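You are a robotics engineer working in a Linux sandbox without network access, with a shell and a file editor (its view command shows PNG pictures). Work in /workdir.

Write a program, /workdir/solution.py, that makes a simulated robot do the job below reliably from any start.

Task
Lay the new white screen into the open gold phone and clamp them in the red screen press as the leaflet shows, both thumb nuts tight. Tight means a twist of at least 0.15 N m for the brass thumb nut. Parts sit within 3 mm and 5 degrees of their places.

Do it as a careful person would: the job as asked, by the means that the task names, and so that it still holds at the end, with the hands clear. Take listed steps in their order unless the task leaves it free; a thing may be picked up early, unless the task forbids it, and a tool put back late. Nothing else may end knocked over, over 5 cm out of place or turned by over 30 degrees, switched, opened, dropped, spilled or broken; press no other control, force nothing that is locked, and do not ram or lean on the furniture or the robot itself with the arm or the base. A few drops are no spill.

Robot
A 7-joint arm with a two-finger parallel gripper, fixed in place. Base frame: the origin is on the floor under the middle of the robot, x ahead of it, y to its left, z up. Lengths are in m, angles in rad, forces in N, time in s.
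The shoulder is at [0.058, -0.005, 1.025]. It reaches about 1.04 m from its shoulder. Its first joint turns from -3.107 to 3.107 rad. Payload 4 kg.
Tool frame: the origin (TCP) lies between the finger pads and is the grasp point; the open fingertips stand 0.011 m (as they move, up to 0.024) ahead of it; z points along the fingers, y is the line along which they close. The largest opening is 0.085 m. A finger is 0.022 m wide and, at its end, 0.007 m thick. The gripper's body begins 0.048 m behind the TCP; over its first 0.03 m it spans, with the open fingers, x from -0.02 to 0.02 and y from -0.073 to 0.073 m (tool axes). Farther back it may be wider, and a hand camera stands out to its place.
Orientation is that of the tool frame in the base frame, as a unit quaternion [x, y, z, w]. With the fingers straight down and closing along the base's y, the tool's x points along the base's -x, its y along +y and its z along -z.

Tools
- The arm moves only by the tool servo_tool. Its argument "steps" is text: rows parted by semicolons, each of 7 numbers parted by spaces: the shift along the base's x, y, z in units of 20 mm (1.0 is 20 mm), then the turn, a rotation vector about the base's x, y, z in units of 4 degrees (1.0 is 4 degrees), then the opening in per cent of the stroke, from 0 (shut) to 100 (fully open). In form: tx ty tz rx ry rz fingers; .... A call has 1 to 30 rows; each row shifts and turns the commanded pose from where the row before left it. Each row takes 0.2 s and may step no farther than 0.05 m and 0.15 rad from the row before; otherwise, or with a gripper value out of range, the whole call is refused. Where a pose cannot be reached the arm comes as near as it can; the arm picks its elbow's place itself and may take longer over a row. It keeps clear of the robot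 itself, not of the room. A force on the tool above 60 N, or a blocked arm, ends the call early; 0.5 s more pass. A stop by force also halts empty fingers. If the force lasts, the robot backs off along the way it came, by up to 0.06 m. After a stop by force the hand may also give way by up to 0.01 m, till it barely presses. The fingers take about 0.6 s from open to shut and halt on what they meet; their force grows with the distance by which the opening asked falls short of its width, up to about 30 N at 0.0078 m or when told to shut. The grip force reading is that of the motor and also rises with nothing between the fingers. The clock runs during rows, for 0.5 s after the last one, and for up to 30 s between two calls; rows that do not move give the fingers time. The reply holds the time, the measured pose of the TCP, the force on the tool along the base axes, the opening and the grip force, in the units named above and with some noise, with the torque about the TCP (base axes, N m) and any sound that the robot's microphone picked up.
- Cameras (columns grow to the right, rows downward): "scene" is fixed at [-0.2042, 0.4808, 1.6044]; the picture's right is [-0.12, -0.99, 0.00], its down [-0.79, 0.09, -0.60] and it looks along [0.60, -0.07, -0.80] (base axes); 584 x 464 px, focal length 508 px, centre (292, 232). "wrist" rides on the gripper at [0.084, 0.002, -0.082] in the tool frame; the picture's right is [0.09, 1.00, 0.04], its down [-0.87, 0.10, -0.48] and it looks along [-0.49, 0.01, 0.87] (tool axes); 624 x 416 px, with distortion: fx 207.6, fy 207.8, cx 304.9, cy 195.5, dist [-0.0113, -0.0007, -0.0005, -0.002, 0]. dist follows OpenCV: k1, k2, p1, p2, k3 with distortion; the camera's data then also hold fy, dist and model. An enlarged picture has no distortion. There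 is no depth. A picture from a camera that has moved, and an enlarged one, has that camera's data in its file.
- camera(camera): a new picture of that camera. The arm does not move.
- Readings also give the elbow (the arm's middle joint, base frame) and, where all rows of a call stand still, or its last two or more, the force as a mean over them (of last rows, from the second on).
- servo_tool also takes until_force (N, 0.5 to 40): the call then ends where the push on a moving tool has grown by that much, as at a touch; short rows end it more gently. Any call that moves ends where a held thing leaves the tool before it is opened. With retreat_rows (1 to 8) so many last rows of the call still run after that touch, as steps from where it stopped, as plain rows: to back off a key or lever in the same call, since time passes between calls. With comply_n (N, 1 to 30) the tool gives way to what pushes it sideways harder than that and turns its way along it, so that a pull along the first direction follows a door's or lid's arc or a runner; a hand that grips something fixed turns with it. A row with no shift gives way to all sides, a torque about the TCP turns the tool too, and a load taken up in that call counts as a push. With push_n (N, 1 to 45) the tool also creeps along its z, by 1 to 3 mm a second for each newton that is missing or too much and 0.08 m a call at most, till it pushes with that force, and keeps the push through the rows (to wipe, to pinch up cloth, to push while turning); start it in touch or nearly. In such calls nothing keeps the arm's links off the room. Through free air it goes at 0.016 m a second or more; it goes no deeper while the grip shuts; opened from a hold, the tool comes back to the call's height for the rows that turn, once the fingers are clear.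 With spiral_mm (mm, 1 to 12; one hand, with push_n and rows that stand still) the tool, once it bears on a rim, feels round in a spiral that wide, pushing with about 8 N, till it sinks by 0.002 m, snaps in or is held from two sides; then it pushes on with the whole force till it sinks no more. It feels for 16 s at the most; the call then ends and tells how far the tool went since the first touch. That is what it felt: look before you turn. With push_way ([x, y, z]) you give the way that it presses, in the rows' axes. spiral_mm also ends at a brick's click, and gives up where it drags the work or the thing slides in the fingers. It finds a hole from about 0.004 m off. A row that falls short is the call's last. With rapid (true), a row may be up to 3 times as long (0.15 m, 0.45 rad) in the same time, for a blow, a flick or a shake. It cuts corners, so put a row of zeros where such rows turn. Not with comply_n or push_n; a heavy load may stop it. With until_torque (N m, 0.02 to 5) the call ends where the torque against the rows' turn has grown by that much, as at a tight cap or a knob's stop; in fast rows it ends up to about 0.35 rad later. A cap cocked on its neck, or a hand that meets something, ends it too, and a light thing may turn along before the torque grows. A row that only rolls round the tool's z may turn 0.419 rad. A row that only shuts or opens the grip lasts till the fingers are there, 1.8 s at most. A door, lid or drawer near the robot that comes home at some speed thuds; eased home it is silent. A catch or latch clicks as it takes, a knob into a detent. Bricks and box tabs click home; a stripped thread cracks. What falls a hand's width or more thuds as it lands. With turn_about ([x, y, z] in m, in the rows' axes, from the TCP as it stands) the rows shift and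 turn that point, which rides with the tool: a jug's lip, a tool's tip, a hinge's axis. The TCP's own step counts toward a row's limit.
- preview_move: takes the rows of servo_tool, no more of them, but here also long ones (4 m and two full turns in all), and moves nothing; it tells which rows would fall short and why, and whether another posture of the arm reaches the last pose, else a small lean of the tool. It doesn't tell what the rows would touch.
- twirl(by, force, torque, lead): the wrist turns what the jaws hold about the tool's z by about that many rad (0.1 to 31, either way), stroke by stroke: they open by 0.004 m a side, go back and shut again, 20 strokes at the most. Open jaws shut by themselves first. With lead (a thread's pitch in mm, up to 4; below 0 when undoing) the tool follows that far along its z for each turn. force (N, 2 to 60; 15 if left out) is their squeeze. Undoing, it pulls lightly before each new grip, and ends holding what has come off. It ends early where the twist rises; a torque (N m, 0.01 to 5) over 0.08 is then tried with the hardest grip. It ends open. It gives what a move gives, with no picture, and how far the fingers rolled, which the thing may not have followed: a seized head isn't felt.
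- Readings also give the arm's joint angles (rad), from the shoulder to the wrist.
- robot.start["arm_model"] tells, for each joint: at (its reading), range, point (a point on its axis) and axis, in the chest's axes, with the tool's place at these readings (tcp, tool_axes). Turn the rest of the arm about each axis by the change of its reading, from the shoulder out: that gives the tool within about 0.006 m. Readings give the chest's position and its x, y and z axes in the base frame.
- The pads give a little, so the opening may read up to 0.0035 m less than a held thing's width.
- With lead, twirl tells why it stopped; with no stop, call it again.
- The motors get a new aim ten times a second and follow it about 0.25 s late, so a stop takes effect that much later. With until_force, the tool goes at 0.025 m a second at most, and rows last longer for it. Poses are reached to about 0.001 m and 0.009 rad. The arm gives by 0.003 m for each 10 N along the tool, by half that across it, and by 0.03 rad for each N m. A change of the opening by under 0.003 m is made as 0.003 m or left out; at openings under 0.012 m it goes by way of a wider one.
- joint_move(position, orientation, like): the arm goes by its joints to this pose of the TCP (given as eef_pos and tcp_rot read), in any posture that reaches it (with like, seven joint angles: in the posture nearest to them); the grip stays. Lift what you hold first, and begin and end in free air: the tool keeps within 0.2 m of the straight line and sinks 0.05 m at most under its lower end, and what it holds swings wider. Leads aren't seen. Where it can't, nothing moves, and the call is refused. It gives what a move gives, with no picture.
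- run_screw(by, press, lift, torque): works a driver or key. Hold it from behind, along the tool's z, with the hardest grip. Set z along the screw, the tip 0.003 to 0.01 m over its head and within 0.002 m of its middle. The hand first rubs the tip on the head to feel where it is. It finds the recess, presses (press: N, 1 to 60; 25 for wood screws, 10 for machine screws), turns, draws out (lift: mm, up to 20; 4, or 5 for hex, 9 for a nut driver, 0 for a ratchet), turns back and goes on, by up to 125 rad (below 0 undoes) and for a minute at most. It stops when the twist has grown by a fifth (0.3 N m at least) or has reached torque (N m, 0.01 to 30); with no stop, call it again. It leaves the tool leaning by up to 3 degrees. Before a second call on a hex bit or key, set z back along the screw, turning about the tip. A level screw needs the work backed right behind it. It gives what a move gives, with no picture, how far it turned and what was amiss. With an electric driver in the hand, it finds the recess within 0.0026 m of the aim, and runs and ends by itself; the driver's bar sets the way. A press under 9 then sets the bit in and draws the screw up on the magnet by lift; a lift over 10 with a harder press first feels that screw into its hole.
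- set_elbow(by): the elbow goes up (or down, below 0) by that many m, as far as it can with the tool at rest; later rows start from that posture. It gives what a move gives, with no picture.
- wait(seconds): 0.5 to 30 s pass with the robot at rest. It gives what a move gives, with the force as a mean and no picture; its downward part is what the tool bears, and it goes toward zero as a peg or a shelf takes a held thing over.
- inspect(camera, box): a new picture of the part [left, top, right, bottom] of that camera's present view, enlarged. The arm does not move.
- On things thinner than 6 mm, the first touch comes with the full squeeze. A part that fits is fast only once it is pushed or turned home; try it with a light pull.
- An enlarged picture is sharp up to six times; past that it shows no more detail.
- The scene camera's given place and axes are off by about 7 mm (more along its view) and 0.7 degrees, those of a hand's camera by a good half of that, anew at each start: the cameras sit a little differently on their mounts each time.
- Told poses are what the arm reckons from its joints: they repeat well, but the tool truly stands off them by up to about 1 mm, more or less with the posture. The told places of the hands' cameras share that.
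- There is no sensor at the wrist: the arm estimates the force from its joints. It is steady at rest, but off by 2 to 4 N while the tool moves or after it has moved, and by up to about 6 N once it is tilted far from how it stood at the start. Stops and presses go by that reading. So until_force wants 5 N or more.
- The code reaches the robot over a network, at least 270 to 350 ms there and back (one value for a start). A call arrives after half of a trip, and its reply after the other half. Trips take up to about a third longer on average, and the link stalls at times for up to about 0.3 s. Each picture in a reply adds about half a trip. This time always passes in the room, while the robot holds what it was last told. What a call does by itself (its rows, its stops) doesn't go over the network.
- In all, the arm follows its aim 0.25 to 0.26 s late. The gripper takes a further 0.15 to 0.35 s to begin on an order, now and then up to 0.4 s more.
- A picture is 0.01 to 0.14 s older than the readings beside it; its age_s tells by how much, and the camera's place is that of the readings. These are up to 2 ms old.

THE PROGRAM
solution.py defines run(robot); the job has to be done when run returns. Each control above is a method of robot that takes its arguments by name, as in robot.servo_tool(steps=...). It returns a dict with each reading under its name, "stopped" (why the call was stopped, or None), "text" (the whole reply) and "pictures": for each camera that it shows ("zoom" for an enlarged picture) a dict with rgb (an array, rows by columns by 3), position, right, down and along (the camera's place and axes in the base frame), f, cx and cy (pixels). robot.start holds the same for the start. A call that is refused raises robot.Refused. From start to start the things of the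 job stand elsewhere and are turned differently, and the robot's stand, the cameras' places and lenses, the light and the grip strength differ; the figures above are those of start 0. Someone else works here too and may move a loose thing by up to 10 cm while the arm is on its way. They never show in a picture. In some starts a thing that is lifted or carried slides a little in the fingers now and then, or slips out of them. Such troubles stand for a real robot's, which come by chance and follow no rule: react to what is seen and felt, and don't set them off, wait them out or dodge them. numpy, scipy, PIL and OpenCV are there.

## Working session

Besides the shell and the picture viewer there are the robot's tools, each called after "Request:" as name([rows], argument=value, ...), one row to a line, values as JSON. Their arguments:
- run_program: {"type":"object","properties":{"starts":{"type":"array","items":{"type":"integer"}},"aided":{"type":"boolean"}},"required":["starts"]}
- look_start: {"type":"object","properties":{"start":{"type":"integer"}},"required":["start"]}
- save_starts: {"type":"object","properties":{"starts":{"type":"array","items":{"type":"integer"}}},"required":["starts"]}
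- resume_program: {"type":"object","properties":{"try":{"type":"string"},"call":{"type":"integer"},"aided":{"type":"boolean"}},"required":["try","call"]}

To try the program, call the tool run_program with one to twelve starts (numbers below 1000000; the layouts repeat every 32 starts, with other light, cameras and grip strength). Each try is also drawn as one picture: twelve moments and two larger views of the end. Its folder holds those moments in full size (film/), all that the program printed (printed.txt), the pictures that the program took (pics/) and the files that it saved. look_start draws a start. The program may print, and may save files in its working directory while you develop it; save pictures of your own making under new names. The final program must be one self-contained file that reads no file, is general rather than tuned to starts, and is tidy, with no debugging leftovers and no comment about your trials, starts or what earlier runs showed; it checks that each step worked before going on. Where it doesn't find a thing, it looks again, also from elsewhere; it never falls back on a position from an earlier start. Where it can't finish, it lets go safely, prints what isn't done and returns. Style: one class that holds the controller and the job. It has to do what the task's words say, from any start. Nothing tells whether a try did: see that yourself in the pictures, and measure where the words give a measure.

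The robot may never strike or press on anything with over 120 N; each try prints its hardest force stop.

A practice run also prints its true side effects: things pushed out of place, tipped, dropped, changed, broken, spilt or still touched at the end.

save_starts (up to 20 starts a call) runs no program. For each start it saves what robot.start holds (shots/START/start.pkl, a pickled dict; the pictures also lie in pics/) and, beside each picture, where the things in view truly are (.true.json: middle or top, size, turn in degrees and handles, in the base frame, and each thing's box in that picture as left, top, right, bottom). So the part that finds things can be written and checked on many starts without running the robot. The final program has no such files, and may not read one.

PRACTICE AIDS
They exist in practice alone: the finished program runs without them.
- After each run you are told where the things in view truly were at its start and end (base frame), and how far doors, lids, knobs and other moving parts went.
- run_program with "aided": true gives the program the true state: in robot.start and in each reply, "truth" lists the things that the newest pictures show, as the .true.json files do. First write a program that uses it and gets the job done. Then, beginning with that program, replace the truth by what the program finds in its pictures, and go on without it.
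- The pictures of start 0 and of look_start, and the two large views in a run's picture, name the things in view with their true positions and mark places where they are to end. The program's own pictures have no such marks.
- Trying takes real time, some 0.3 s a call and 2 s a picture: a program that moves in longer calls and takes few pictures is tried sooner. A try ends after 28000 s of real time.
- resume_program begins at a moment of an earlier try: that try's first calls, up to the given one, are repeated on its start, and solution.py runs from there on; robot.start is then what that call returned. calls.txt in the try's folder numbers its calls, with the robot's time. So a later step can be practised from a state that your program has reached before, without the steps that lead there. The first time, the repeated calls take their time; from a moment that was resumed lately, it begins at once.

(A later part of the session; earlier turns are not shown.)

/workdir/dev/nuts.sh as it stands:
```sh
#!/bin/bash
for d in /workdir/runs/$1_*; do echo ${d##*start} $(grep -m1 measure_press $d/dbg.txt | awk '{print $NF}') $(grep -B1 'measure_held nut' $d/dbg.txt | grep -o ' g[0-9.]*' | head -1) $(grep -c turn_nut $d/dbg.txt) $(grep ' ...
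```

Request:
run_program(starts=[112,113,114,115,116,117,118,119,120,121,122,123])

```text
start 112: the program ran to its end; ended at 1191 s after 362 calls; force stops 0; side effects: none; picture: runs/049_start112/film.png
truly, at the start (base frame, m): green silicone mould middle [0.178, 0.53, 0.783], turned 52.0 degrees; open gold phone middle [0.483, 0.296, 0.782], turned 46.0 degrees; new white screen middle [0.05, 0.637, 0.779], turned -114.0 degrees; blue foam pad middle [0.111, 0.583, 0.782], turned -126.0 degrees; silver pressure plate middle [0.411, 0.345, 0.781], turned 39.0 degrees; yellow cross bar middle [0.261, 0.391, 0.782], turned -38.0 degrees; white washer middle [0.554, 0.287, 0.781], turned -51.0 degrees; white washer middle [0.588, 0.256, 0.781], turned 125.0 degrees; brass thumb nut middle [0.518, 0.201, 0.778], turned -29.0 degrees; brass thumb nut middle [0.63, 0.181, 0.772], turned 4.0 degrees; red screen press middle [0.315, 0.46, 0.808], turned -38.0 degrees; long black board middle [0.297, 0.437, 0.772], turned -38.0 degrees; leaflet middle [0.387, 0.607, 0.898], turned -38.0 degrees; water bottle cap middle [0.748, 0.362, 0.933], turned -27.0 degrees
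truly, at the end (base frame, m): green silicone mould middle [0.315, 0.46, 0.79], turned 141.0 degrees; open gold phone middle [0.315, 0.46, 0.794], turned -39.0 degrees; blue foam pad middle [0.314, 0.46, 0.803], turned -38.0 degrees; silver pressure plate middle [0.315, 0.46, 0.81], turned -39.0 degrees; yellow cross bar middle [0.315, 0.46, 0.816], turned -39.0 degrees; white washer middle [0.251, 0.51, 0.822], turned -45.0 degrees; white washer middle [0.378, 0.409, 0.823], turned 132.0 degrees; brass thumb nut middle [0.379, 0.409, 0.833], turned 127.0 degrees; brass thumb nut middle [0.251, 0.51, 0.832], turned 9.0 degrees; red screen press middle [0.315, 0.46, 0.808], turned -38.0 degrees; long black board middle [0.297, 0.437, 0.772], turned -38.0 degrees; leaflet middle [0.387, 0.607, 0.898], turned -38.0 degrees; screen cloth middle [0.649, 0.444, 0.766], its own corners [[0.543, 0.429, 0.766], [0.661, 0.341, 0.766], [0.752, 0.457, 0.766], [0.634, 0.545, 0.766]], 100% lying open; water bottle cap middle [0.748, 0.362, 0.933], turned -27.0 degrees; water bottle middle [0.748, 0.362, 0.851], turned -27.0 degrees; UV curing lamp middle [0.629, 0.721, 0.815], turned -38.0 degrees
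truly, parts that move: warming plate switch turns from -14 (shut) to 14 (open) degrees: -14 at the start, -14 to -14 on the way, -14 at the end; ultrasonic bath start key slides from 0 (shut) to 1 (open) mm: -0 at the start, -0 to -0 on the way, -0 at the end; ultrasonic bath lid turns from 0 (shut) to 105 (open) degrees: -0 at the start, -0 to -0 on the way, -0 at the end; UV lamp start key slides from 0 (shut) to 1 (open) mm: -0 at the start, -0 to -0 on the way, -0 at the end; warming plate dial turns from 0 (shut) to 180 (open) degrees: 29.5 at the start, 29.5 to 29.5 on the way, 29.5 at the end
Done: all parts are in the press and both nuts are tight.

start 113: the program ran to its end; ended at 1189 s after 361 calls; force stops 0; side effects: none; picture: runs/049_start113/film.png
truly, at the start (base frame, m): green silicone mould middle [0.31, 0.569, 0.779], turned 48.0 degrees; open gold phone middle [0.592, 0.299, 0.778], turned 45.0 degrees; new white screen middle [0.182, 0.68, 0.776], turned 20.0 degrees; blue foam pad middle [0.531, 0.353, 0.779], turned -119.0 degrees; silver pressure plate middle [0.249, 0.623, 0.777], turned -139.0 degrees; yellow cross bar middle [0.383, 0.425, 0.779], turned -42.0 degrees; white washer middle [0.665, 0.3, 0.777], turned -47.0 degrees; white washer middle [0.698, 0.27, 0.777], turned -26.0 degrees; brass thumb nut middle [0.639, 0.207, 0.775], turned 169.0 degrees; brass thumb nut middle [0.808, 0.274, 0.769], turned 82.0 degrees; long black board middle [0.422, 0.468, 0.768], turned -42.0 degrees; red screen press middle [0.442, 0.49, 0.806], turned -42.0 degrees; leaflet middle [0.523, 0.633, 0.895], turned -42.0 degrees
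truly, at the end (base frame, m): green silicone mould middle [0.442, 0.49, 0.787], turned 138.0 degrees; open gold phone middle [0.442, 0.49, 0.792], turned -43.0 degrees; blue foam pad middle [0.442, 0.49, 0.8], turned -43.0 degrees; silver pressure plate middle [0.442, 0.489, 0.807], turned 137.0 degrees; yellow cross bar middle [0.442, 0.49, 0.814], turned -42.0 degrees; white washer middle [0.503, 0.434, 0.821], turned -48.0 degrees; white washer middle [0.38, 0.546, 0.821], turned 4.0 degrees; brass thumb nut middle [0.38, 0.546, 0.831], turned 5.0 degrees; brass thumb nut middle [0.504, 0.434, 0.83], turned -122.0 degrees; red screen press middle [0.442, 0.49, 0.806], turned -42.0 degrees; long black board middle [0.422, 0.468, 0.768], turned -42.0 degrees; leaflet middle [0.523, 0.633, 0.895], turned -42.0 degrees; screen cloth middle [0.774, 0.452, 0.763], its own corners [[0.667, 0.445, 0.763], [0.779, 0.349, 0.763], [0.877, 0.458, 0.763], [0.765, 0.554, 0.763]], 100% lying open; water bottle cap middle [0.853, 0.339, 0.929], turned -17.0 degrees; UV lamp start key middle [0.784, 0.627, 0.843], slid to -0.0 (shut 0.0, open 0.001); water bottle middle [0.853, 0.339, 0.848], turned -17.0 degrees
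truly, parts that move: UV lamp start key slides from 0 (shut) to 1 (open) mm: -0 at the start, -0 to -0 on the way, -0 at the end; ultrasonic bath start key slides from 0 (shut) to 1 (open) mm: -0 at the start, -0 to -0 on the way, -0 at the end; warming plate dial turns from 0 (shut) to 180 (open) degrees: 100.7 at the start, 100.7 to 100.7 on the way, 100.7 at the end; ultrasonic bath lid turns from 0 (shut) to 105 (open) degrees: -0 at the start, -0 to -0 on the way, -0 at the end
Trouble in laying the right thumb nut: the fingers missed it.
Done: all parts are in the press and both nuts are tight.

start 114: the program ran to its end; ended at 1069 s after 344 calls; force stops 0; side effects: none; picture: runs/049_start114/film.png
truly, at the start (base frame, m): green silicone mould middle [0.332, 0.533, 0.783], turned 49.0 degrees; open gold phone middle [0.559, 0.335, 0.782], turned -115.0 degrees; new white screen middle [0.209, 0.644, 0.78], turned -123.0 degrees; blue foam pad middle [0.619, 0.253, 0.783], turned 58.0 degrees; silver pressure plate middle [0.264, 0.586, 0.782], turned -131.0 degrees; yellow cross bar middle [0.411, 0.39, 0.783], turned -41.0 degrees; white washer middle [0.699, 0.268, 0.781], turned -30.0 degrees; white washer middle [0.733, 0.237, 0.781], turned 164.0 degrees; brass thumb nut middle [0.811, 0.236, 0.773], turned 19.0 degrees; brass thumb nut middle [0.671, 0.159, 0.779], turned -39.0 degrees; long black board middle [0.448, 0.433, 0.772], turned -41.0 degrees; red screen press middle [0.466, 0.455, 0.807], turned -41.0 degrees; leaflet middle [0.546, 0.6, 0.899], turned -41.0 degrees
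truly, at the end (base frame, m): green silicone mould middle [0.466, 0.455, 0.79], turned -41.0 degrees; open gold phone middle [0.466, 0.454, 0.794], turned -42.0 degrees; blue foam pad middle [0.466, 0.454, 0.802], turned 138.0 degrees; silver pressure plate middle [0.465, 0.454, 0.808], turned 138.0 degrees; yellow cross bar middle [0.466, 0.455, 0.815], turned -42.0 degrees; white washer middle [0.408, 0.506, 0.821], turned -30.0 degrees; white washer middle [0.524, 0.403, 0.821], turned 176.0 degrees; brass thumb nut middle [0.525, 0.403, 0.83], turned 174.0 degrees; brass thumb nut middle [0.408, 0.506, 0.83], turned 14.0 degrees; leaflet middle [0.546, 0.6, 0.899], turned -41.0 degrees; red screen press middle [0.466, 0.454, 0.807], turned -41.0 degrees; long black board middle [0.448, 0.433, 0.772], turned -41.0 degrees; white phone middle [0.309, 0.792, 0.77], turned 49.0 degrees; UV lamp start key middle [0.778, 0.576, 0.847], slid to -0.0 (shut 0.0, open 0.001); battery tester middle [0.604, 0.82, 0.806], turned -41.0 degrees; UV lamp drawer middle [0.771, 0.677, 0.785], slid to 0.0 (shut 0.0, open 0.162)
truly, parts that move: UV lamp start key slides from 0 (shut) to 1 (open) mm: -0 at the start, -0 to -0 on the way, -0 at the end; UV lamp drawer slides from 0 (shut) to 162 (open) mm: 0 at the start, 0 to 0 on the way, 0 at the end; ultrasonic bath start key slides from 0 (shut) to 1 (open) mm: -0 at the start, -0 to -0 on the way, -0 at the end; ultrasonic bath lid turns from 0 (shut) to 105 (open) degrees: -0 at the start, -0 to -0 on the way, -0 at the end; warming plate dial turns from 0 (shut) to 180 (open) degrees: 83.7 at the start, 83.7 to 83.7 on the way, 83.7 at the end; warming plate switch turns from -14 (shut) to 14 (open) degrees: -14 at the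 start, -14 to -14 on the way, -14 at the end
Done: all parts are in the press and both nuts are tight.

start 115: the program ran to its end; ended at 1122 s after 360 calls; force stops 0; side effects: none; picture: runs/049_start115/film.png
truly, at the start (base frame, m): green silicone mould middle [0.309, 0.433, 0.769], turned 51.0 degrees; open gold phone middle [0.619, 0.203, 0.768], turned 50.0 degrees; new white screen middle [0.177, 0.534, 0.766], turned -142.0 degrees; blue foam pad middle [0.547, 0.236, 0.768], turned -131.0 degrees; silver pressure plate middle [0.242, 0.485, 0.767], turned -133.0 degrees; yellow cross bar middle [0.397, 0.283, 0.768], turned 139.0 degrees; white washer middle [0.691, 0.182, 0.767], turned -56.0 degrees; white washer middle [0.722, 0.156, 0.767], turned 132.0 degrees; brass thumb nut middle [0.547, 0.109, 0.76], turned 32.0 degrees; brass thumb nut middle [0.7, 0.264, 0.76], turned -159.0 degrees; red screen press middle [0.448, 0.361, 0.797], turned -39.0 degrees; long black board middle [0.429, 0.338, 0.758], turned -39.0 degrees; leaflet middle [0.52, 0.508, 0.885], turned -39.0 degrees; screen cloth middle [0.781, 0.343, 0.753], its own corners [[0.675, 0.329, 0.753], [0.792, 0.24, 0.753], [0.884, 0.355, 0.753], [0.766, 0.444, 0.753]], 100% lying open; UV lamp start key middle [0.777, 0.49, 0.83], slid to -0.0 (shut 0.0, open 0.001); water bottle middle [0.848, 0.188, 0.838], turned 13.0 degrees
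truly, at the end (base frame, m): green silicone mould middle [0.448, 0.361, 0.778], turned -39.0 degrees; open gold phone middle [0.447, 0.361, 0.782], turned -39.0 degrees; blue foam pad middle [0.447, 0.361, 0.792], turned 141.0 degrees; silver pressure plate middle [0.448, 0.36, 0.799], turned 141.0 degrees; yellow cross bar middle [0.447, 0.361, 0.806], turned 141.0 degrees; white washer middle [0.379, 0.415, 0.813], turned -25.0 degrees; white washer middle [0.515, 0.306, 0.814], turned 169.0 degrees; brass thumb nut middle [0.379, 0.416, 0.823], turned -77.0 degrees; brass thumb nut middle [0.516, 0.306, 0.824], turned 163.0 degrees; leaflet middle [0.52, 0.508, 0.885], turned -39.0 degrees; red screen press middle [0.448, 0.361, 0.797], turned -39.0 degrees; long black board middle [0.429, 0.338, 0.758], turned -39.0 degrees; white phone middle [0.275, 0.69, 0.756], turned 51.0 degrees; UV lamp start key middle [0.777, 0.49, 0.83], slid to -0.0 (shut 0.0, open 0.001)
truly, parts that move: UV lamp start key slides from 0 (shut) to 1 (open) mm: -0 at the start, -0 to -0 on the way, -0 at the end; UV lamp drawer slides from 0 (shut) to 157 (open) mm: 0 at the start, 0 to 0 on the way, 0 at the end; ultrasonic bath start key slides from 0 (shut) to 1 (open) mm: -0 at the start, -0 to -0 on the way, -0 at the end
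Done: all parts are in the press and both nuts are tight.

start 116: the program ran to its end; ended at 977 s after 324 calls; force stops 0; side effects: none; picture: runs/049_start116/film.png
truly, at the start (base frame, m): green silicone mould middle [0.31, 0.495, 0.785], turned 51.0 degrees; open gold phone middle [0.242, 0.555, 0.784], turned 31.0 degrees; new white screen middle [0.172, 0.607, 0.782], turned -149.0 degrees; blue foam pad middle [0.555, 0.297, 0.784], turned 51.0 degrees; silver pressure plate middle [0.627, 0.239, 0.783], turned -130.0 degrees; yellow cross bar middle [0.395, 0.35, 0.784], turned -39.0 degrees; white washer middle [0.695, 0.233, 0.783], turned -32.0 degrees; white washer middle [0.734, 0.204, 0.783], turned 160.0 degrees; brass thumb nut middle [0.698, 0.097, 0.775], turned 115.0 degrees; brass thumb nut middle [0.688, 0.295, 0.781], turned 129.0 degrees
truly, at the end (base frame, m): green silicone mould middle [0.451, 0.419, 0.792], turned -39.0 degrees; open gold phone middle [0.451, 0.42, 0.797], turned -39.0 degrees; blue foam pad middle [0.451, 0.419, 0.805], turned -39.0 degrees; silver pressure plate middle [0.452, 0.419, 0.812], turned 141.0 degrees; yellow cross bar middle [0.45, 0.419, 0.819], turned -40.0 degrees; white washer middle [0.388, 0.471, 0.825], turned -27.0 degrees; white washer middle [0.513, 0.367, 0.825], turned 165.0 degrees; brass thumb nut middle [0.514, 0.367, 0.835], turned 33.0 degrees; brass thumb nut middle [0.388, 0.47, 0.834], turned -98.0 degrees; red screen press middle [0.451, 0.419, 0.81], turned -39.0 degrees; long black board middle [0.432, 0.396, 0.774], turned -39.0 degrees; leaflet middle [0.525, 0.565, 0.901], turned -39.0 degrees; screen cloth middle [0.785, 0.398, 0.769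], its own corners [[0.678, 0.385, 0.769], [0.795, 0.295, 0.769], [0.887, 0.409, 0.769], [0.771, 0.499, 0.769]], 100% lying open; water bottle cap middle [0.872, 0.276, 0.935], turned -36.0 degrees; water bottle middle [0.872, 0.276, 0.854], turned -36.0 degrees
truly, parts that move: UV lamp start key slides from 0 (shut) to 1 (open) mm: -0 at the start, -0 to -0 on the way, -0 at the end; warming plate dial turns from 0 (shut) to 180 (open) degrees: 26.7 at the start, 26.7 to 26.7 on the way, 26.7 at the end; warming plate switch turns from -14 (shut) to 14 (open) degrees: -14 at the start, -14 to -14 on the way, -14 at the end
Done: all parts are in the press and both nuts are tight.

start 117: the program ran to its end; ended at 1222 s after 379 calls; force stops 0; side effects: none; picture: runs/049_start117/film.png
truly, at the start (base frame, m): green silicone mould middle [0.329, 0.494, 0.774], turned 42.0 degrees; open gold phone middle [0.529, 0.279, 0.772], turned 38.0 degrees; new white screen middle [0.217, 0.613, 0.77], turned -120.0 degrees; blue foam pad middle [0.567, 0.206, 0.773], turned 41.0 degrees; silver pressure plate middle [0.274, 0.559, 0.772], turned 52.0 degrees; yellow cross bar middle [0.386, 0.345, 0.773], turned 132.0 degrees; white washer middle [0.654, 0.193, 0.771], turned 139.0 degrees; white washer middle [0.686, 0.164, 0.771], turned -32.0 degrees; brass thumb nut middle [0.681, 0.274, 0.763], turned -51.0 degrees; brass thumb nut middle [0.765, 0.17, 0.763], turned -56.0 degrees
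truly, at the end (base frame, m): green silicone mould middle [0.451, 0.404, 0.781], turned 132.0 degrees; open gold phone middle [0.451, 0.405, 0.786], turned -48.0 degrees; new white screen middle [0.451, 0.405, 0.79], turned -48.0 degrees; blue foam pad middle [0.45, 0.404, 0.795], turned 132.0 degrees; silver pressure plate middle [0.449, 0.403, 0.802], turned 132.0 degrees; yellow cross bar middle [0.451, 0.403, 0.81], turned 132.0 degrees; white washer middle [0.392, 0.467, 0.817], turned 139.0 degrees; white washer middle [0.508, 0.338, 0.817], turned -17.0 degrees; brass thumb nut middle [0.393, 0.468, 0.827], turned 19.0 degrees; brass thumb nut middle [0.509, 0.34, 0.827], turned 51.0 degrees; leaflet middle [0.546, 0.538, 0.888], turned -48.0 degrees; red screen press middle [0.451, 0.404, 0.801], turned -48.0 degrees; long black board middle [0.429, 0.384, 0.762], turned -48.0 degrees; white phone middle [0.333, 0.757, 0.759], turned 42.0 degrees; UV lamp start key middle [0.791, 0.508, 0.832], slid to -0.0 (shut 0.0, open 0.001); tester contact lid middle [0.667, 0.785, 0.832], turned to -0.0 degrees (shut 0.0, open 105.0)
truly, parts that move: UV lamp start key slides from 0 (shut) to 1 (open) mm: -0 at the start, -0 to -0 on the way, -0 at the end; ultrasonic bath start key slides from 0 (shut) to 1 (open) mm: -0 at the start, -0 to -0 on the way, -0 at the end; ultrasonic bath lid turns from 0 (shut) to 105 (open) degrees: -0 at the start, -0 to -0 on the way, -0 at the end; warming plate dial turns from 0 (shut) to 180 (open) degrees: 136.6 at the start, 136.6 to 136.6 on the way, 136.6 at the end; warming plate switch turns from -14 (shut) to 14 (open) degrees: -14 at the start, -14 to -14 on the way, -14 at the end; tester contact lid turns from 0 (shut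) to 105 (open) degrees: -0 at the start, -0 to -0 on the way, -0 at the end
Trouble in laying the pressure plate: it slipped from the fingers.
Done: all parts are in the press and both nuts are tight.

start 118: the program ran to its end; ended at 1349 s after 409 calls; force stops 0; side effects: none; picture: runs/049_start118/film.png
truly, at the start (base frame, m): green silicone mould middle [0.274, 0.476, 0.786], turned 51.0 degrees; open gold phone middle [0.21, 0.536, 0.785], turned -111.0 degrees; new white screen middle [0.139, 0.581, 0.783], turned 67.0 degrees; blue foam pad middle [0.511, 0.296, 0.786], turned 64.0 degrees; silver pressure plate middle [0.582, 0.227, 0.785], turned -137.0 degrees; yellow cross bar middle [0.379, 0.319, 0.786], turned 133.0 degrees; white washer middle [0.655, 0.212, 0.784], turned -45.0 degrees; white washer middle [0.689, 0.184, 0.784], turned -47.0 degrees; brass thumb nut middle [0.741, 0.246, 0.776], turned 103.0 degrees; brass thumb nut middle [0.792, 0.211, 0.776], turned -68.0 degrees; red screen press middle [0.413, 0.399, 0.81], turned -39.0 degrees; long black board middle [0.395, 0.377, 0.776], turned -39.0 degrees; leaflet middle [0.488, 0.546, 0.902], turned -39.0 degrees
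truly, at the end (base frame, m): green silicone mould middle [0.413, 0.398, 0.793], turned -40.0 degrees; open gold phone middle [0.414, 0.398, 0.797], turned -40.0 degrees; blue foam pad middle [0.412, 0.399, 0.805], turned 140.0 degrees; silver pressure plate middle [0.413, 0.398, 0.811], turned 140.0 degrees; yellow cross bar middle [0.413, 0.398, 0.818], turned 140.0 degrees; white washer middle [0.472, 0.349, 0.824], turned -42.0 degrees; brass thumb nut middle [0.472, 0.35, 0.832], turned 112.0 degrees; brass thumb nut middle [0.354, 0.447, 0.832], turned -57.0 degrees; red screen press middle [0.413, 0.398, 0.81], turned -40.0 degrees; long black board middle [0.395, 0.377, 0.776], turned -39.0 degrees; leaflet middle [0.488, 0.546, 0.902], turned -39.0 degrees; UV lamp start key middle [0.711, 0.552, 0.849], slid to -0.0 (shut 0.0, open 0.001); screen cloth middle [0.747, 0.377, 0.77], its own corners [[0.641, 0.364, 0.77], [0.757, 0.274, 0.77], [0.85, 0.387, 0.77], [0.734, 0.478, 0.77]], 100% lying open; water bottle cap middle [0.862, 0.301, 0.936], turned -35.0 degrees; water bottle middle [0.862, 0.301, 0.855], turned -35.0 degrees; UV lamp drawer middle [0.733, 0.648, 0.788], slid to 0.0 (shut 0.0, open 0.16)
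truly, parts that move: UV lamp start key slides from 0 (shut) to 1 (open) mm: -0 at the start, -0 to -0 on the way, -0 at the end; warming plate dial turns from 0 (shut) to 180 (open) degrees: 50.2 at the start, 50.2 to 50.2 on the way, 50.2 at the end; ultrasonic bath lid turns from 0 (shut) to 105 (open) degrees: -0 at the start, -0 to -0 on the way, -0 at the end; UV lamp drawer slides from 0 (shut) to 160 (open) mm: 0 at the start, 0 to 0 on the way, 0 at the end
Done: all parts are in the press and both nuts are tight.

start 119: the program ran to its end; ended at 1230 s after 402 calls; force stops 0; side effects: none; picture: runs/049_start119/film.png
truly, at the start (base frame, m): green silicone mould middle [0.287, 0.562, 0.785], turned 49.0 degrees; open gold phone middle [0.589, 0.296, 0.783], turned 65.0 degrees; new white screen middle [0.16, 0.669, 0.781], turned -116.0 degrees; blue foam pad middle [0.219, 0.609, 0.784], turned -124.0 degrees; silver pressure plate middle [0.514, 0.359, 0.783], turned 48.0 degrees; yellow cross bar middle [0.366, 0.419, 0.784], turned -41.0 degrees; white washer middle [0.652, 0.294, 0.782], turned 138.0 degrees; white washer middle [0.689, 0.263, 0.782], turned -63.0 degrees; brass thumb nut middle [0.734, 0.34, 0.774], turned 155.0 degrees; brass thumb nut middle [0.726, 0.266, 0.78], turned -89.0 degrees
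truly, at the end (base frame, m): green silicone mould middle [0.421, 0.483, 0.792], turned 139.0 degrees; open gold phone middle [0.421, 0.483, 0.796], turned -41.0 degrees; blue foam pad middle [0.42, 0.483, 0.805], turned -41.0 degrees; silver pressure plate middle [0.42, 0.483, 0.812], turned 139.0 degrees; yellow cross bar middle [0.421, 0.483, 0.819], turned -41.0 degrees; white washer middle [0.484, 0.427, 0.826], turned 147.0 degrees; white washer middle [0.358, 0.538, 0.826], turned -44.0 degrees; brass thumb nut middle [0.358, 0.538, 0.836], turned 57.0 degrees; brass thumb nut middle [0.485, 0.427, 0.836], turned -159.0 degrees; leaflet middle [0.501, 0.628, 0.899], turned -41.0 degrees; red screen press middle [0.421, 0.483, 0.811], turned -41.0 degrees; long black board middle [0.403, 0.462, 0.773], turned -41.0 degrees; white phone middle [0.263, 0.82, 0.77], turned 49.0 degrees; warming plate switch middle [0.398, 0.883, 0.807], turned to -14.0 degrees (shut -14.0, open 14.0); tester contact lid middle [0.57, 0.861, 0.842], turned to -0.0 degrees (shut 0.0, open 105.0); battery tester middle [0.559, 0.849, 0.806], turned -41.0 degrees
truly, parts that move: UV lamp start key slides from 0 (shut) to 1 (open) mm: -0 at the start, -0 to -0 on the way, -0 at the end; warming plate switch turns from -14 (shut) to 14 (open) degrees: -14 at the start, -14 to -14 on the way, -14 at the end; ultrasonic bath start key slides from 0 (shut) to 1 (open) mm: -0 at the start, -0 to -0 on the way, -0 at the end; warming plate dial turns from 0 (shut) to 180 (open) degrees: 40.6 at the start, 40.6 to 40.6 on the way, 40.6 at the end; ultrasonic bath lid turns from 0 (shut) to 105 (open) degrees: -0 at the start, -0 to -0 on the way, -0 at the end; tester contact lid turns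 from 0 (shut) to 105 (open) degrees: -0 at the start, -0 to -0 on the way, -0 at the end
Trouble in laying the pressure plate: it slipped from the fingers.
Done: all parts are in the press and both nuts are tight.

start 120: the program ran to its end; ended at 1397 s after 431 calls; force stops 0; side effects: none; picture: runs/049_start120/film.png
truly, at the start (base frame, m): green silicone mould middle [0.235, 0.524, 0.77], turned 50.0 degrees; open gold phone middle [0.469, 0.326, 0.769], turned 70.0 degrees; new white screen middle [0.105, 0.634, 0.767], turned 52.0 degrees; blue foam pad middle [0.166, 0.588, 0.77], turned -121.0 degrees; silver pressure plate middle [0.532, 0.277, 0.769], turned -103.0 degrees; yellow cross bar middle [0.332, 0.367, 0.77], turned 139.0 degrees; white washer middle [0.603, 0.261, 0.768], turned -31.0 degrees; white washer middle [0.636, 0.232, 0.768], turned -63.0 degrees; brass thumb nut middle [0.617, 0.349, 0.76], turned 10.0 degrees; brass thumb nut middle [0.633, 0.129, 0.76], turned 19.0 degrees; water bottle cap middle [0.767, 0.299, 0.92], turned -77.0 degrees
truly, at the end (base frame, m): green silicone mould middle [0.369, 0.448, 0.777], turned 139.0 degrees; open gold phone middle [0.369, 0.447, 0.782], turned -41.0 degrees; new white screen middle [0.369, 0.447, 0.785], turned 139.0 degrees; blue foam pad middle [0.369, 0.447, 0.79], turned -41.0 degrees; silver pressure plate middle [0.37, 0.447, 0.797], turned -41.0 degrees; yellow cross bar middle [0.369, 0.447, 0.804], turned 139.0 degrees; white washer middle [0.431, 0.394, 0.81], turned -10.0 degrees; white washer middle [0.307, 0.499, 0.81], turned -58.0 degrees; brass thumb nut middle [0.307, 0.499, 0.819], turned 127.0 degrees; brass thumb nut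 middle [0.431, 0.394, 0.819], turned 170.0 degrees; leaflet middle [0.447, 0.593, 0.885], turned -40.0 degrees; red screen press middle [0.369, 0.447, 0.795], turned -41.0 degrees; long black board middle [0.351, 0.425, 0.759], turned -40.0 degrees; white phone middle [0.208, 0.783, 0.756], turned 50.0 degrees; tester contact lid middle [0.523, 0.831, 0.821], turned to -0.0 degrees (shut 0.0, open 105.0); battery tester middle [0.516, 0.818, 0.789], turned -30.0 degrees
truly, parts that move: UV lamp start key slides from 0 (shut) to 1 (open) mm: -0 at the start, -0 to -0 on the way, -0 at the end; ultrasonic bath lid turns from 0 (shut) to 105 (open) degrees: -0 at the start, -0 to -0 on the way, -0 at the end; ultrasonic bath start key slides from 0 (shut) to 1 (open) mm: -0 at the start, -0 to -0 on the way, -0 at the end; tester contact lid turns from 0 (shut) to 105 (open) degrees: -0 at the start, -0 to -0 on the way, -0 at the end
Trouble in laying the pressure plate: it slipped from the fingers.
Trouble in laying the left washer: it slipped from the fingers.
Trouble in laying the right washer: it slipped from the fingers.
Done: all parts are in the press and both nuts are tight.

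start 121: the program ran to its end; ended at 1090 s after 348 calls; force stops 0; side effects: none; picture: runs/049_start121/film.png
truly, at the start (base frame, m): green silicone mould middle [0.307, 0.536, 0.776], turned 50.0 degrees; open gold phone middle [0.535, 0.344, 0.775], turned 50.0 degrees; new white screen middle [0.176, 0.641, 0.773], turned 69.0 degrees; blue foam pad middle [0.235, 0.573, 0.775], turned 58.0 degrees; silver pressure plate middle [0.601, 0.296, 0.774], turned -126.0 degrees; yellow cross bar middle [0.383, 0.395, 0.775], turned -40.0 degrees; white washer middle [0.666, 0.28, 0.774], turned 138.0 degrees; white washer middle [0.698, 0.254, 0.774], turned -54.0 degrees; brass thumb nut middle [0.763, 0.212, 0.766], turned -94.0 degrees; brass thumb nut middle [0.618, 0.219, 0.772], turned 85.0 degrees; long black board middle [0.421, 0.44, 0.765], turned -40.0 degrees; red screen press middle [0.44, 0.463, 0.803], turned -40.0 degrees; leaflet middle [0.516, 0.608, 0.892], turned -40.0 degrees
truly, at the end (base frame, m): green silicone mould middle [0.44, 0.462, 0.784], turned 140.0 degrees; open gold phone middle [0.439, 0.462, 0.789], turned -40.0 degrees; blue foam pad middle [0.438, 0.462, 0.798], turned 140.0 degrees; silver pressure plate middle [0.439, 0.463, 0.805], turned -41.0 degrees; yellow cross bar middle [0.439, 0.463, 0.812], turned -40.0 degrees; white washer middle [0.374, 0.517, 0.819], turned 170.0 degrees; white washer middle [0.504, 0.408, 0.819], turned -33.0 degrees; brass thumb nut middle [0.505, 0.408, 0.829], turned 151.0 degrees; brass thumb nut middle [0.375, 0.518, 0.828], turned -156.0 degrees; leaflet middle [0.516, 0.608, 0.892], turned -40.0 degrees; red screen press middle [0.44, 0.463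, 0.803], turned -40.0 degrees; long black board middle [0.421, 0.44, 0.765], turned -40.0 degrees; white phone middle [0.277, 0.797, 0.763], turned 50.0 degrees; UV lamp start key middle [0.749, 0.589, 0.839], slid to -0.0 (shut 0.0, open 0.001)
truly, parts that move: UV lamp start key slides from 0 (shut) to 1 (open) mm: -0 at the start, -0 to -0 on the way, -0 at the end; UV lamp drawer slides from 0 (shut) to 161 (open) mm: 0 at the start, 0 to 0 on the way, 0 at the end; ultrasonic bath lid turns from 0 (shut) to 105 (open) degrees: -0 at the start, -0 to -0 on the way, -0 at the end; warming plate dial turns from 0 (shut) to 180 (open) degrees: 114.8 at the start, 114.8 to 114.8 on the way, 114.8 at the end
Done: all parts are in the press and both nuts are tight.

start 122: the program ran to its end; ended at 3033 s after 940 calls; force stops 0; side effects: none; picture: runs/049_start122/film.png
truly, at the start (base frame, m): green silicone mould middle [0.266, 0.479, 0.779], turned 45.0 degrees; open gold phone middle [0.534, 0.208, 0.777], turned -108.0 degrees; new white screen middle [0.151, 0.599, 0.775], turned 53.0 degrees; blue foam pad middle [0.484, 0.282, 0.778], turned 48.0 degrees; silver pressure plate middle [0.208, 0.538, 0.777], turned 58.0 degrees; yellow cross bar middle [0.332, 0.333, 0.778], turned -45.0 degrees; white washer middle [0.607, 0.197, 0.776], turned 159.0 degrees; white washer middle [0.638, 0.164, 0.776], turned 114.0 degrees; brass thumb nut middle [0.655, 0.079, 0.768], turned 173.0 degrees; brass thumb nut middle [0.7, 0.124, 0.768], turned -93.0 degrees
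truly, at the end (base frame, m): green silicone mould middle [0.393, 0.394, 0.786], turned 135.0 degrees; open gold phone middle [0.393, 0.394, 0.79], turned -45.0 degrees; new white screen middle [0.394, 0.394, 0.794], turned 135.0 degrees; blue foam pad middle [0.312, 0.403, 0.794], turned 135.0 degrees; silver pressure plate middle [0.208, 0.538, 0.777], turned 58.0 degrees; yellow cross bar middle [0.345, 0.345, 0.775], turned -45.0 degrees; white washer middle [0.607, 0.198, 0.776], turned 159.0 degrees; white washer middle [0.638, 0.164, 0.776], turned 114.0 degrees; brass thumb nut middle [0.655, 0.079, 0.768], turned 173.0 degrees; brass thumb nut middle [0.7, 0.124, 0.768], turned -93.0 degrees; white phone middle [0.257, 0.741, 0.765], turned 45.0 degrees; long black board middle [0.372, 0.374, 0.768], turned -45.0 degrees; red screen press middle [0.392, 0.394, 0.804], turned -45.0 degrees
truly, parts that move: UV lamp start key slides from 0 (shut) to 1 (open) mm: -0 at the start, -0 to -0 on the way, -0 at the end; UV lamp drawer slides from 0 (shut) to 161 (open) mm: 0 at the start, 0 to 0 on the way, 0 at the end; ultrasonic bath start key slides from 0 (shut) to 1 (open) mm: -0 at the start, -0 to -0 on the way, -0 at the end; ultrasonic bath lid turns from 0 (shut) to 105 (open) degrees: -0 at the start, -0 to -0 on the way, -0 at the end; warming plate switch turns from -14 (shut) to 14 (open) degrees: -14 at the start, -14 to -14 on the way, -14 at the end; warming plate dial turns from 0 (shut) to 180 (open) degrees: 36.9 at the start, 36.9 to 36.9 on the way, 36.9 at the end
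Trouble in laying the cross bar: it slipped from the fingers.
Trouble in laying the cross bar: the fingers do not get round it.
Trouble in laying the pressure plate: the foam pad under it has to be looked at again.
Trouble in laying the pressure plate: it slipped from the fingers.
Trouble in laying the cross bar: the fingers do not get round it.
Trouble in laying the pressure plate: the foam pad under it has to be looked at again.
Trouble in laying the cross bar: the fingers do not get round it.
Trouble in laying the pressure plate: the foam pad under it has to be looked at again.
Trouble in laying the cross bar: the fingers do not get round it.
Trouble in laying the pressure plate: the foam pad under it has to be looked at again.
Trouble in laying the cross bar: the fingers do not get round it.
Trouble in laying the pressure plate: the foam pad under it has to be looked at again.
Trouble in laying the pressure plate: it slipped from the fingers.
Trouble in laying the cross bar: the fingers do not get round it.
Trouble in laying the pressure plate: the foam pad under it has to be looked at again.
Trouble in laying the foam pad: it slipped from the fingers.
Trouble in laying the foam pad: the arm does not reach there.
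Trouble in laying the foam pad: the arm does not reach there.
Trouble in laying the foam pad: the arm does not reach there.
Trouble in laying the foam pad: the arm does not reach there.
Trouble in laying the foam pad: the arm does not reach there.
Trouble in laying the foam pad: it found no way there; nothing moved.
Trouble in laying the foam pad: the fingers missed it.
Trouble in laying the foam pad: it is nowhere to be seen.
Trouble in laying the foam pad: it is nowhere to be seen.
Trouble in laying the foam pad: it is nowhere to be seen.
Trouble in laying the foam pad: it is nowhere to be seen.
Not done: laying the foam pad, laying the pressure plate, laying the cross bar, laying the left washer, laying the right washer, laying the left thumb nut, laying the right thumb nut, tightening the thumb nuts.

start 123: the program ran to its end; ended at 1110 s after 362 calls; force stops 0; side effects: none; picture: runs/049_start123/film.png
truly, at the start (base frame, m): green silicone mould middle [0.279, 0.455, 0.772], turned 49.0 degrees; open gold phone middle [0.495, 0.233, 0.77], turned -134.0 degrees; new white screen middle [0.147, 0.565, 0.768], turned -138.0 degrees; blue foam pad middle [0.591, 0.203, 0.771], turned 35.0 degrees; silver pressure plate middle [0.214, 0.517, 0.77], turned 42.0 degrees; yellow cross bar middle [0.361, 0.31, 0.771], turned -41.0 degrees; white washer middle [0.656, 0.179, 0.769], turned -26.0 degrees; white washer middle [0.689, 0.147, 0.769], turned 161.0 degrees; brass thumb nut middle [0.647, 0.268, 0.762], turned -165.0 degrees; brass thumb nut middle [0.682, 0.191, 0.768], turned 57.0 degrees; long black board middle [0.398, 0.352, 0.761], turned -41.0 degrees; red screen press middle [0.416, 0.374, 0.8], turned -41.0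 degrees; leaflet middle [0.495, 0.519, 0.887], turned -41.0 degrees; white phone middle [0.258, 0.711, 0.758], turned 49.0 degrees
truly, at the end (base frame, m): green silicone mould middle [0.417, 0.374, 0.78], turned -41.0 degrees; open gold phone middle [0.417, 0.374, 0.785], turned -41.0 degrees; blue foam pad middle [0.415, 0.374, 0.794], turned -41.0 degrees; silver pressure plate middle [0.416, 0.373, 0.801], turned -41.0 degrees; yellow cross bar middle [0.416, 0.373, 0.809], turned -41.0 degrees; white washer middle [0.351, 0.431, 0.816], turned -8.0 degrees; white washer middle [0.481, 0.316, 0.816], turned -117.0 degrees; brass thumb nut middle [0.482, 0.316, 0.826], turned -23.0 degrees; brass thumb nut middle [0.35, 0.431, 0.826], turned 129.0 degrees; red screen press middle [0.416, 0.374, 0.8], turned -41.0 degrees; long black board middle [0.398, 0.352, 0.761], turned -41.0 degrees; leaflet middle [0.495, 0.519, 0.887], turned -41.0 degrees; UV lamp start key middle [0.721, 0.516, 0.833], slid to -0.0 (shut 0.0, open 0.001); screen cloth middle [0.75, 0.344, 0.755], its own corners [[0.643, 0.334, 0.755], [0.757, 0.241, 0.755], [0.853, 0.352, 0.755], [0.739, 0.446, 0.755]], 100% lying open; water bottle middle [0.827, 0.25, 0.84], turned -68.0 degrees; UV lamp drawer middle [0.716, 0.613, 0.773], slid to 0.0 (shut 0.0, open 0.157)
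truly, parts that move: UV lamp start key slides from 0 (shut) to 1 (open) mm: -0 at the start, -0 to -0 on the way, -0 at the end; ultrasonic bath lid turns from 0 (shut) to 105 (open) degrees: -0 at the start, -0 to -0 on the way, -0 at the end; ultrasonic bath start key slides from 0 (shut) to 1 (open) mm: -0 at the start, -0 to -0 on the way, -0 at the end; warming plate switch turns from -14 (shut) to 14 (open) degrees: -14 at the start, -14 to -14 on the way, -14 at the end; warming plate dial turns from 0 (shut) to 180 (open) degrees: 55.3 at the start, 55.3 to 55.3 on the way, 55.3 at the end; UV lamp drawer slides from 0 (shut) to 157 (open) mm: 0 at the start, 0 to 0 on the way, 0 at the end
Done: all parts are in the press and both nuts are tight.
```

```bash
cd /workdir; dev/nuts.sh 049; grep -n 'bar\|FAIL\|work_free\|shove\|push\|stroke' runs/049_start122/dbg.txt | grep -v '^[0-9]*: ' | sed 's/^[0-9]*://; s/  */ /g' | cut -c1-110 | head -64
```

```text
112 0.9433 g26.6 14 3.142:2N 2.88:3t 3.142:3N 1.03:2t 0.733:2t 1.047:2t 0.035:2t gaps -0.6 -0.0
113 0.9671 g36.1 12 9.163:4N 3.142:2N 3.142:2N 2.566:3t 0.384:2t 0.367:2t 0.384:2t gaps 0.1 0.0
114 0.8972 g35.7 13 3.142:2N 3.142:2N 3.142:2N 2.845:3t 0.035:2t 0.017:2t 0.384:2t gaps -0.0 -0.2
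115 1.0155 g21.8 15 1.03:2t 0.035:2t 3.142:4N 0.192:2t 1.902:3t 0.209:2t 1.902:3t gaps 0.1 -0.3
116 0.9398 g34.0 10 15.743:6N 3.142:2N 3.142:2N 0.035:2t 0.035:2t 0.035:2t 0.035:2t gaps -0.3 0.2
117 1.0009 g29.3 13 3.142:2N 3.142:2N 3.142:2N 0.733:2t 0.209:2t 1.239:3t 0.035:2t gaps 0.0 -0.4
118 0.8843 g21.4 22 3.142:3N 3.142:3N 3.142:3N 0.192:2t 0.367:2t 0.192:2t 0.384:2t gaps -0.2 -0.3
119 0.9773 g41.4 11 3.142:2N 3.142:2N 3.142:2N 2.723:3t 0.0:2t 0.314:2t 0.471:2t gaps -0.1 -0.4
120 0.9387 g26.6 13 3.142:2N 3.142:2N 3.142:2N 0.017:2t 0.0:2t 0.035:2t 0.035:2t gaps 0.3 -0.1
121 0.9843 g25.8 13 3.142:2N 3.142:2N 3.142:2N 0.297:2t 0.209:2t 0.367:2t 0.192:2t gaps 0.7 0.2
122 0.9389 0 gaps
123 1.0124 g38.8 12 6.493:3N 3.142:2N 3.142:2N 1.414:4t 0.035:2t 0.035:2t 0.192:2t gaps -0.4 0.3
[101] stroke [ 0.9 1. 14.6 0. 0. 180. ] by [-0.5 -0.4 0. ]
[152] -- lay_next bar
[154] measure bar [ -0.5 -84.9 2. -0.1 0.4 -180. ] q1.00
[156] measure bar [ -0.5 -84.9 1.6 -0. 0.2 180. ] q1.00
[162] measure_held bar [-0.3 -0.3 6. -0.3 0.1 0.3] q1.00 w23.7/23.7
[163] FAIL move it slipped from the fingers
[165] -- lay_next bar
[173] survey ('bar', 0) 
[175] measure bar [ 0.5 -65.6 -0. -15.3 1.3 -179.9] q0.99
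[178] measure bar [ 0.2 -65.8 -1.9 -16.3 0.2 -179.9] q1.00
[182] -- lay_next bar
[184] measure bar [ 0.4 -65.4 -1.6 -16.6 0.3 -180. ] q0.98
[186] measure bar [ 0.7 -66. -2.1 -16.9 0.2 -179.9] q1.00
[189] FAIL pick the fingers do not get round it
[191] -- lay_next bar
[193] measure bar [ 0.2 -65.4 -1.9 -16.9 0.3 -180. ] q0.98
[195] measure bar [ 0.5 -65.7 -2.2 -17.3 0.1 -180. ] q0.98
[207] FAIL lay_next the foam pad under it has to be looked at again
[247] FAIL move it slipped from the fingers
[279] -- lay_next bar
[288] survey ('bar', 1) 
[291] measure bar [ 0.1 -65.1 -1.7 -15.9 0.3 -0.1] q1.00
[293] measure bar [ 0.4 -65.7 -1.9 -16.4 0.2 -0. ] q1.00
[296] FAIL pick the fingers do not get round it
[298] -- lay_next bar
[300] measure bar [ 0.6 -65.7 -2.3 -17. -0. -0.1] q0.97
[302] measure bar [ 0.5 -65.7 -2.1 -17.1 0.2 -0. ] q1.00
[314] FAIL lay_next the foam pad under it has to be looked at again
[369] -- lay_next bar
[371] measure bar [ 0.3 -65.4 -1.9 -16.9 0.2 -0. ] q0.98
[373] measure bar [ 0.6 -65.8 -1.9 -17. 0.3 -0. ] q1.00
[376] FAIL pick the fingers do not get round it
[378] -- lay_next bar
[380] measure bar [ 0.4 -65.4 -1.9 -16.8 0.3 -0.1] q0.98
[382] measure bar [ 0.5 -65.7 -2.1 -16.9 0.3 -0. ] q1.00
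[394] FAIL lay_next the foam pad under it has to be looked at again
[445] -- lay_next bar
[447] measure bar [ 0.5 -65.5 -1.7 -16.9 0.2 -0.1] q0.99
[449] measure bar [ 0.6 -65.8 -2. -16.9 0.3 -0. ] q1.00
[452] FAIL pick the fingers do not get round it
[454] -- lay_next bar
[456] measure bar [ 0.3 -65.3 -1.6 -16.8 0.3 -0.1] q0.99
[458] measure bar [ 0.2 -65.5 -2.1 -17. 0.1 -0.1] q0.97
[470] FAIL lay_next the foam pad under it has to be looked at again
[472] FAIL move it slipped from the fingers
[525] -- lay_next bar
[534] survey ('bar', 1) 
[537] measure bar [ 0.3 -65.2 -1.7 -15.9 0.3 -0. ] q1.00
[539] measure bar [ 0.6 -65.4 -2.1 -16.5 0.3 -0. ] q1.00
[542] FAIL pick the fingers do not get round it
[544] -- lay_next bar
[546] measure bar [ 0.4 -65.5 -2.3 -17.1 0. -0. ] q0.97
[548] measure bar [ 0.6 -65.5 -2.2 -17.1 0.2 -0. ] q1.00
[560] FAIL lay_next the foam pad under it has to be looked at again
[600] FAIL move it slipped from the fingers
[620] -- work_free 
[620] -- shove 
[625] push [-12.7 -61.7 4.3 0. 0. 90.1] by [ 0.1 -37. 0. ]
[648] -- lay_next bar
[654] survey ('bar', 0) 
[662] survey ('bar', 1) 
[664] measure bar [ 0.2 -65.7 -1.6 -16. 0.3 0. ] q1.00
[666] measure bar [ 0.5 -65.9 -1.8 -16.7 0.2 0.1] q1.00
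[669] FAIL pick the fingers do not get round it
```

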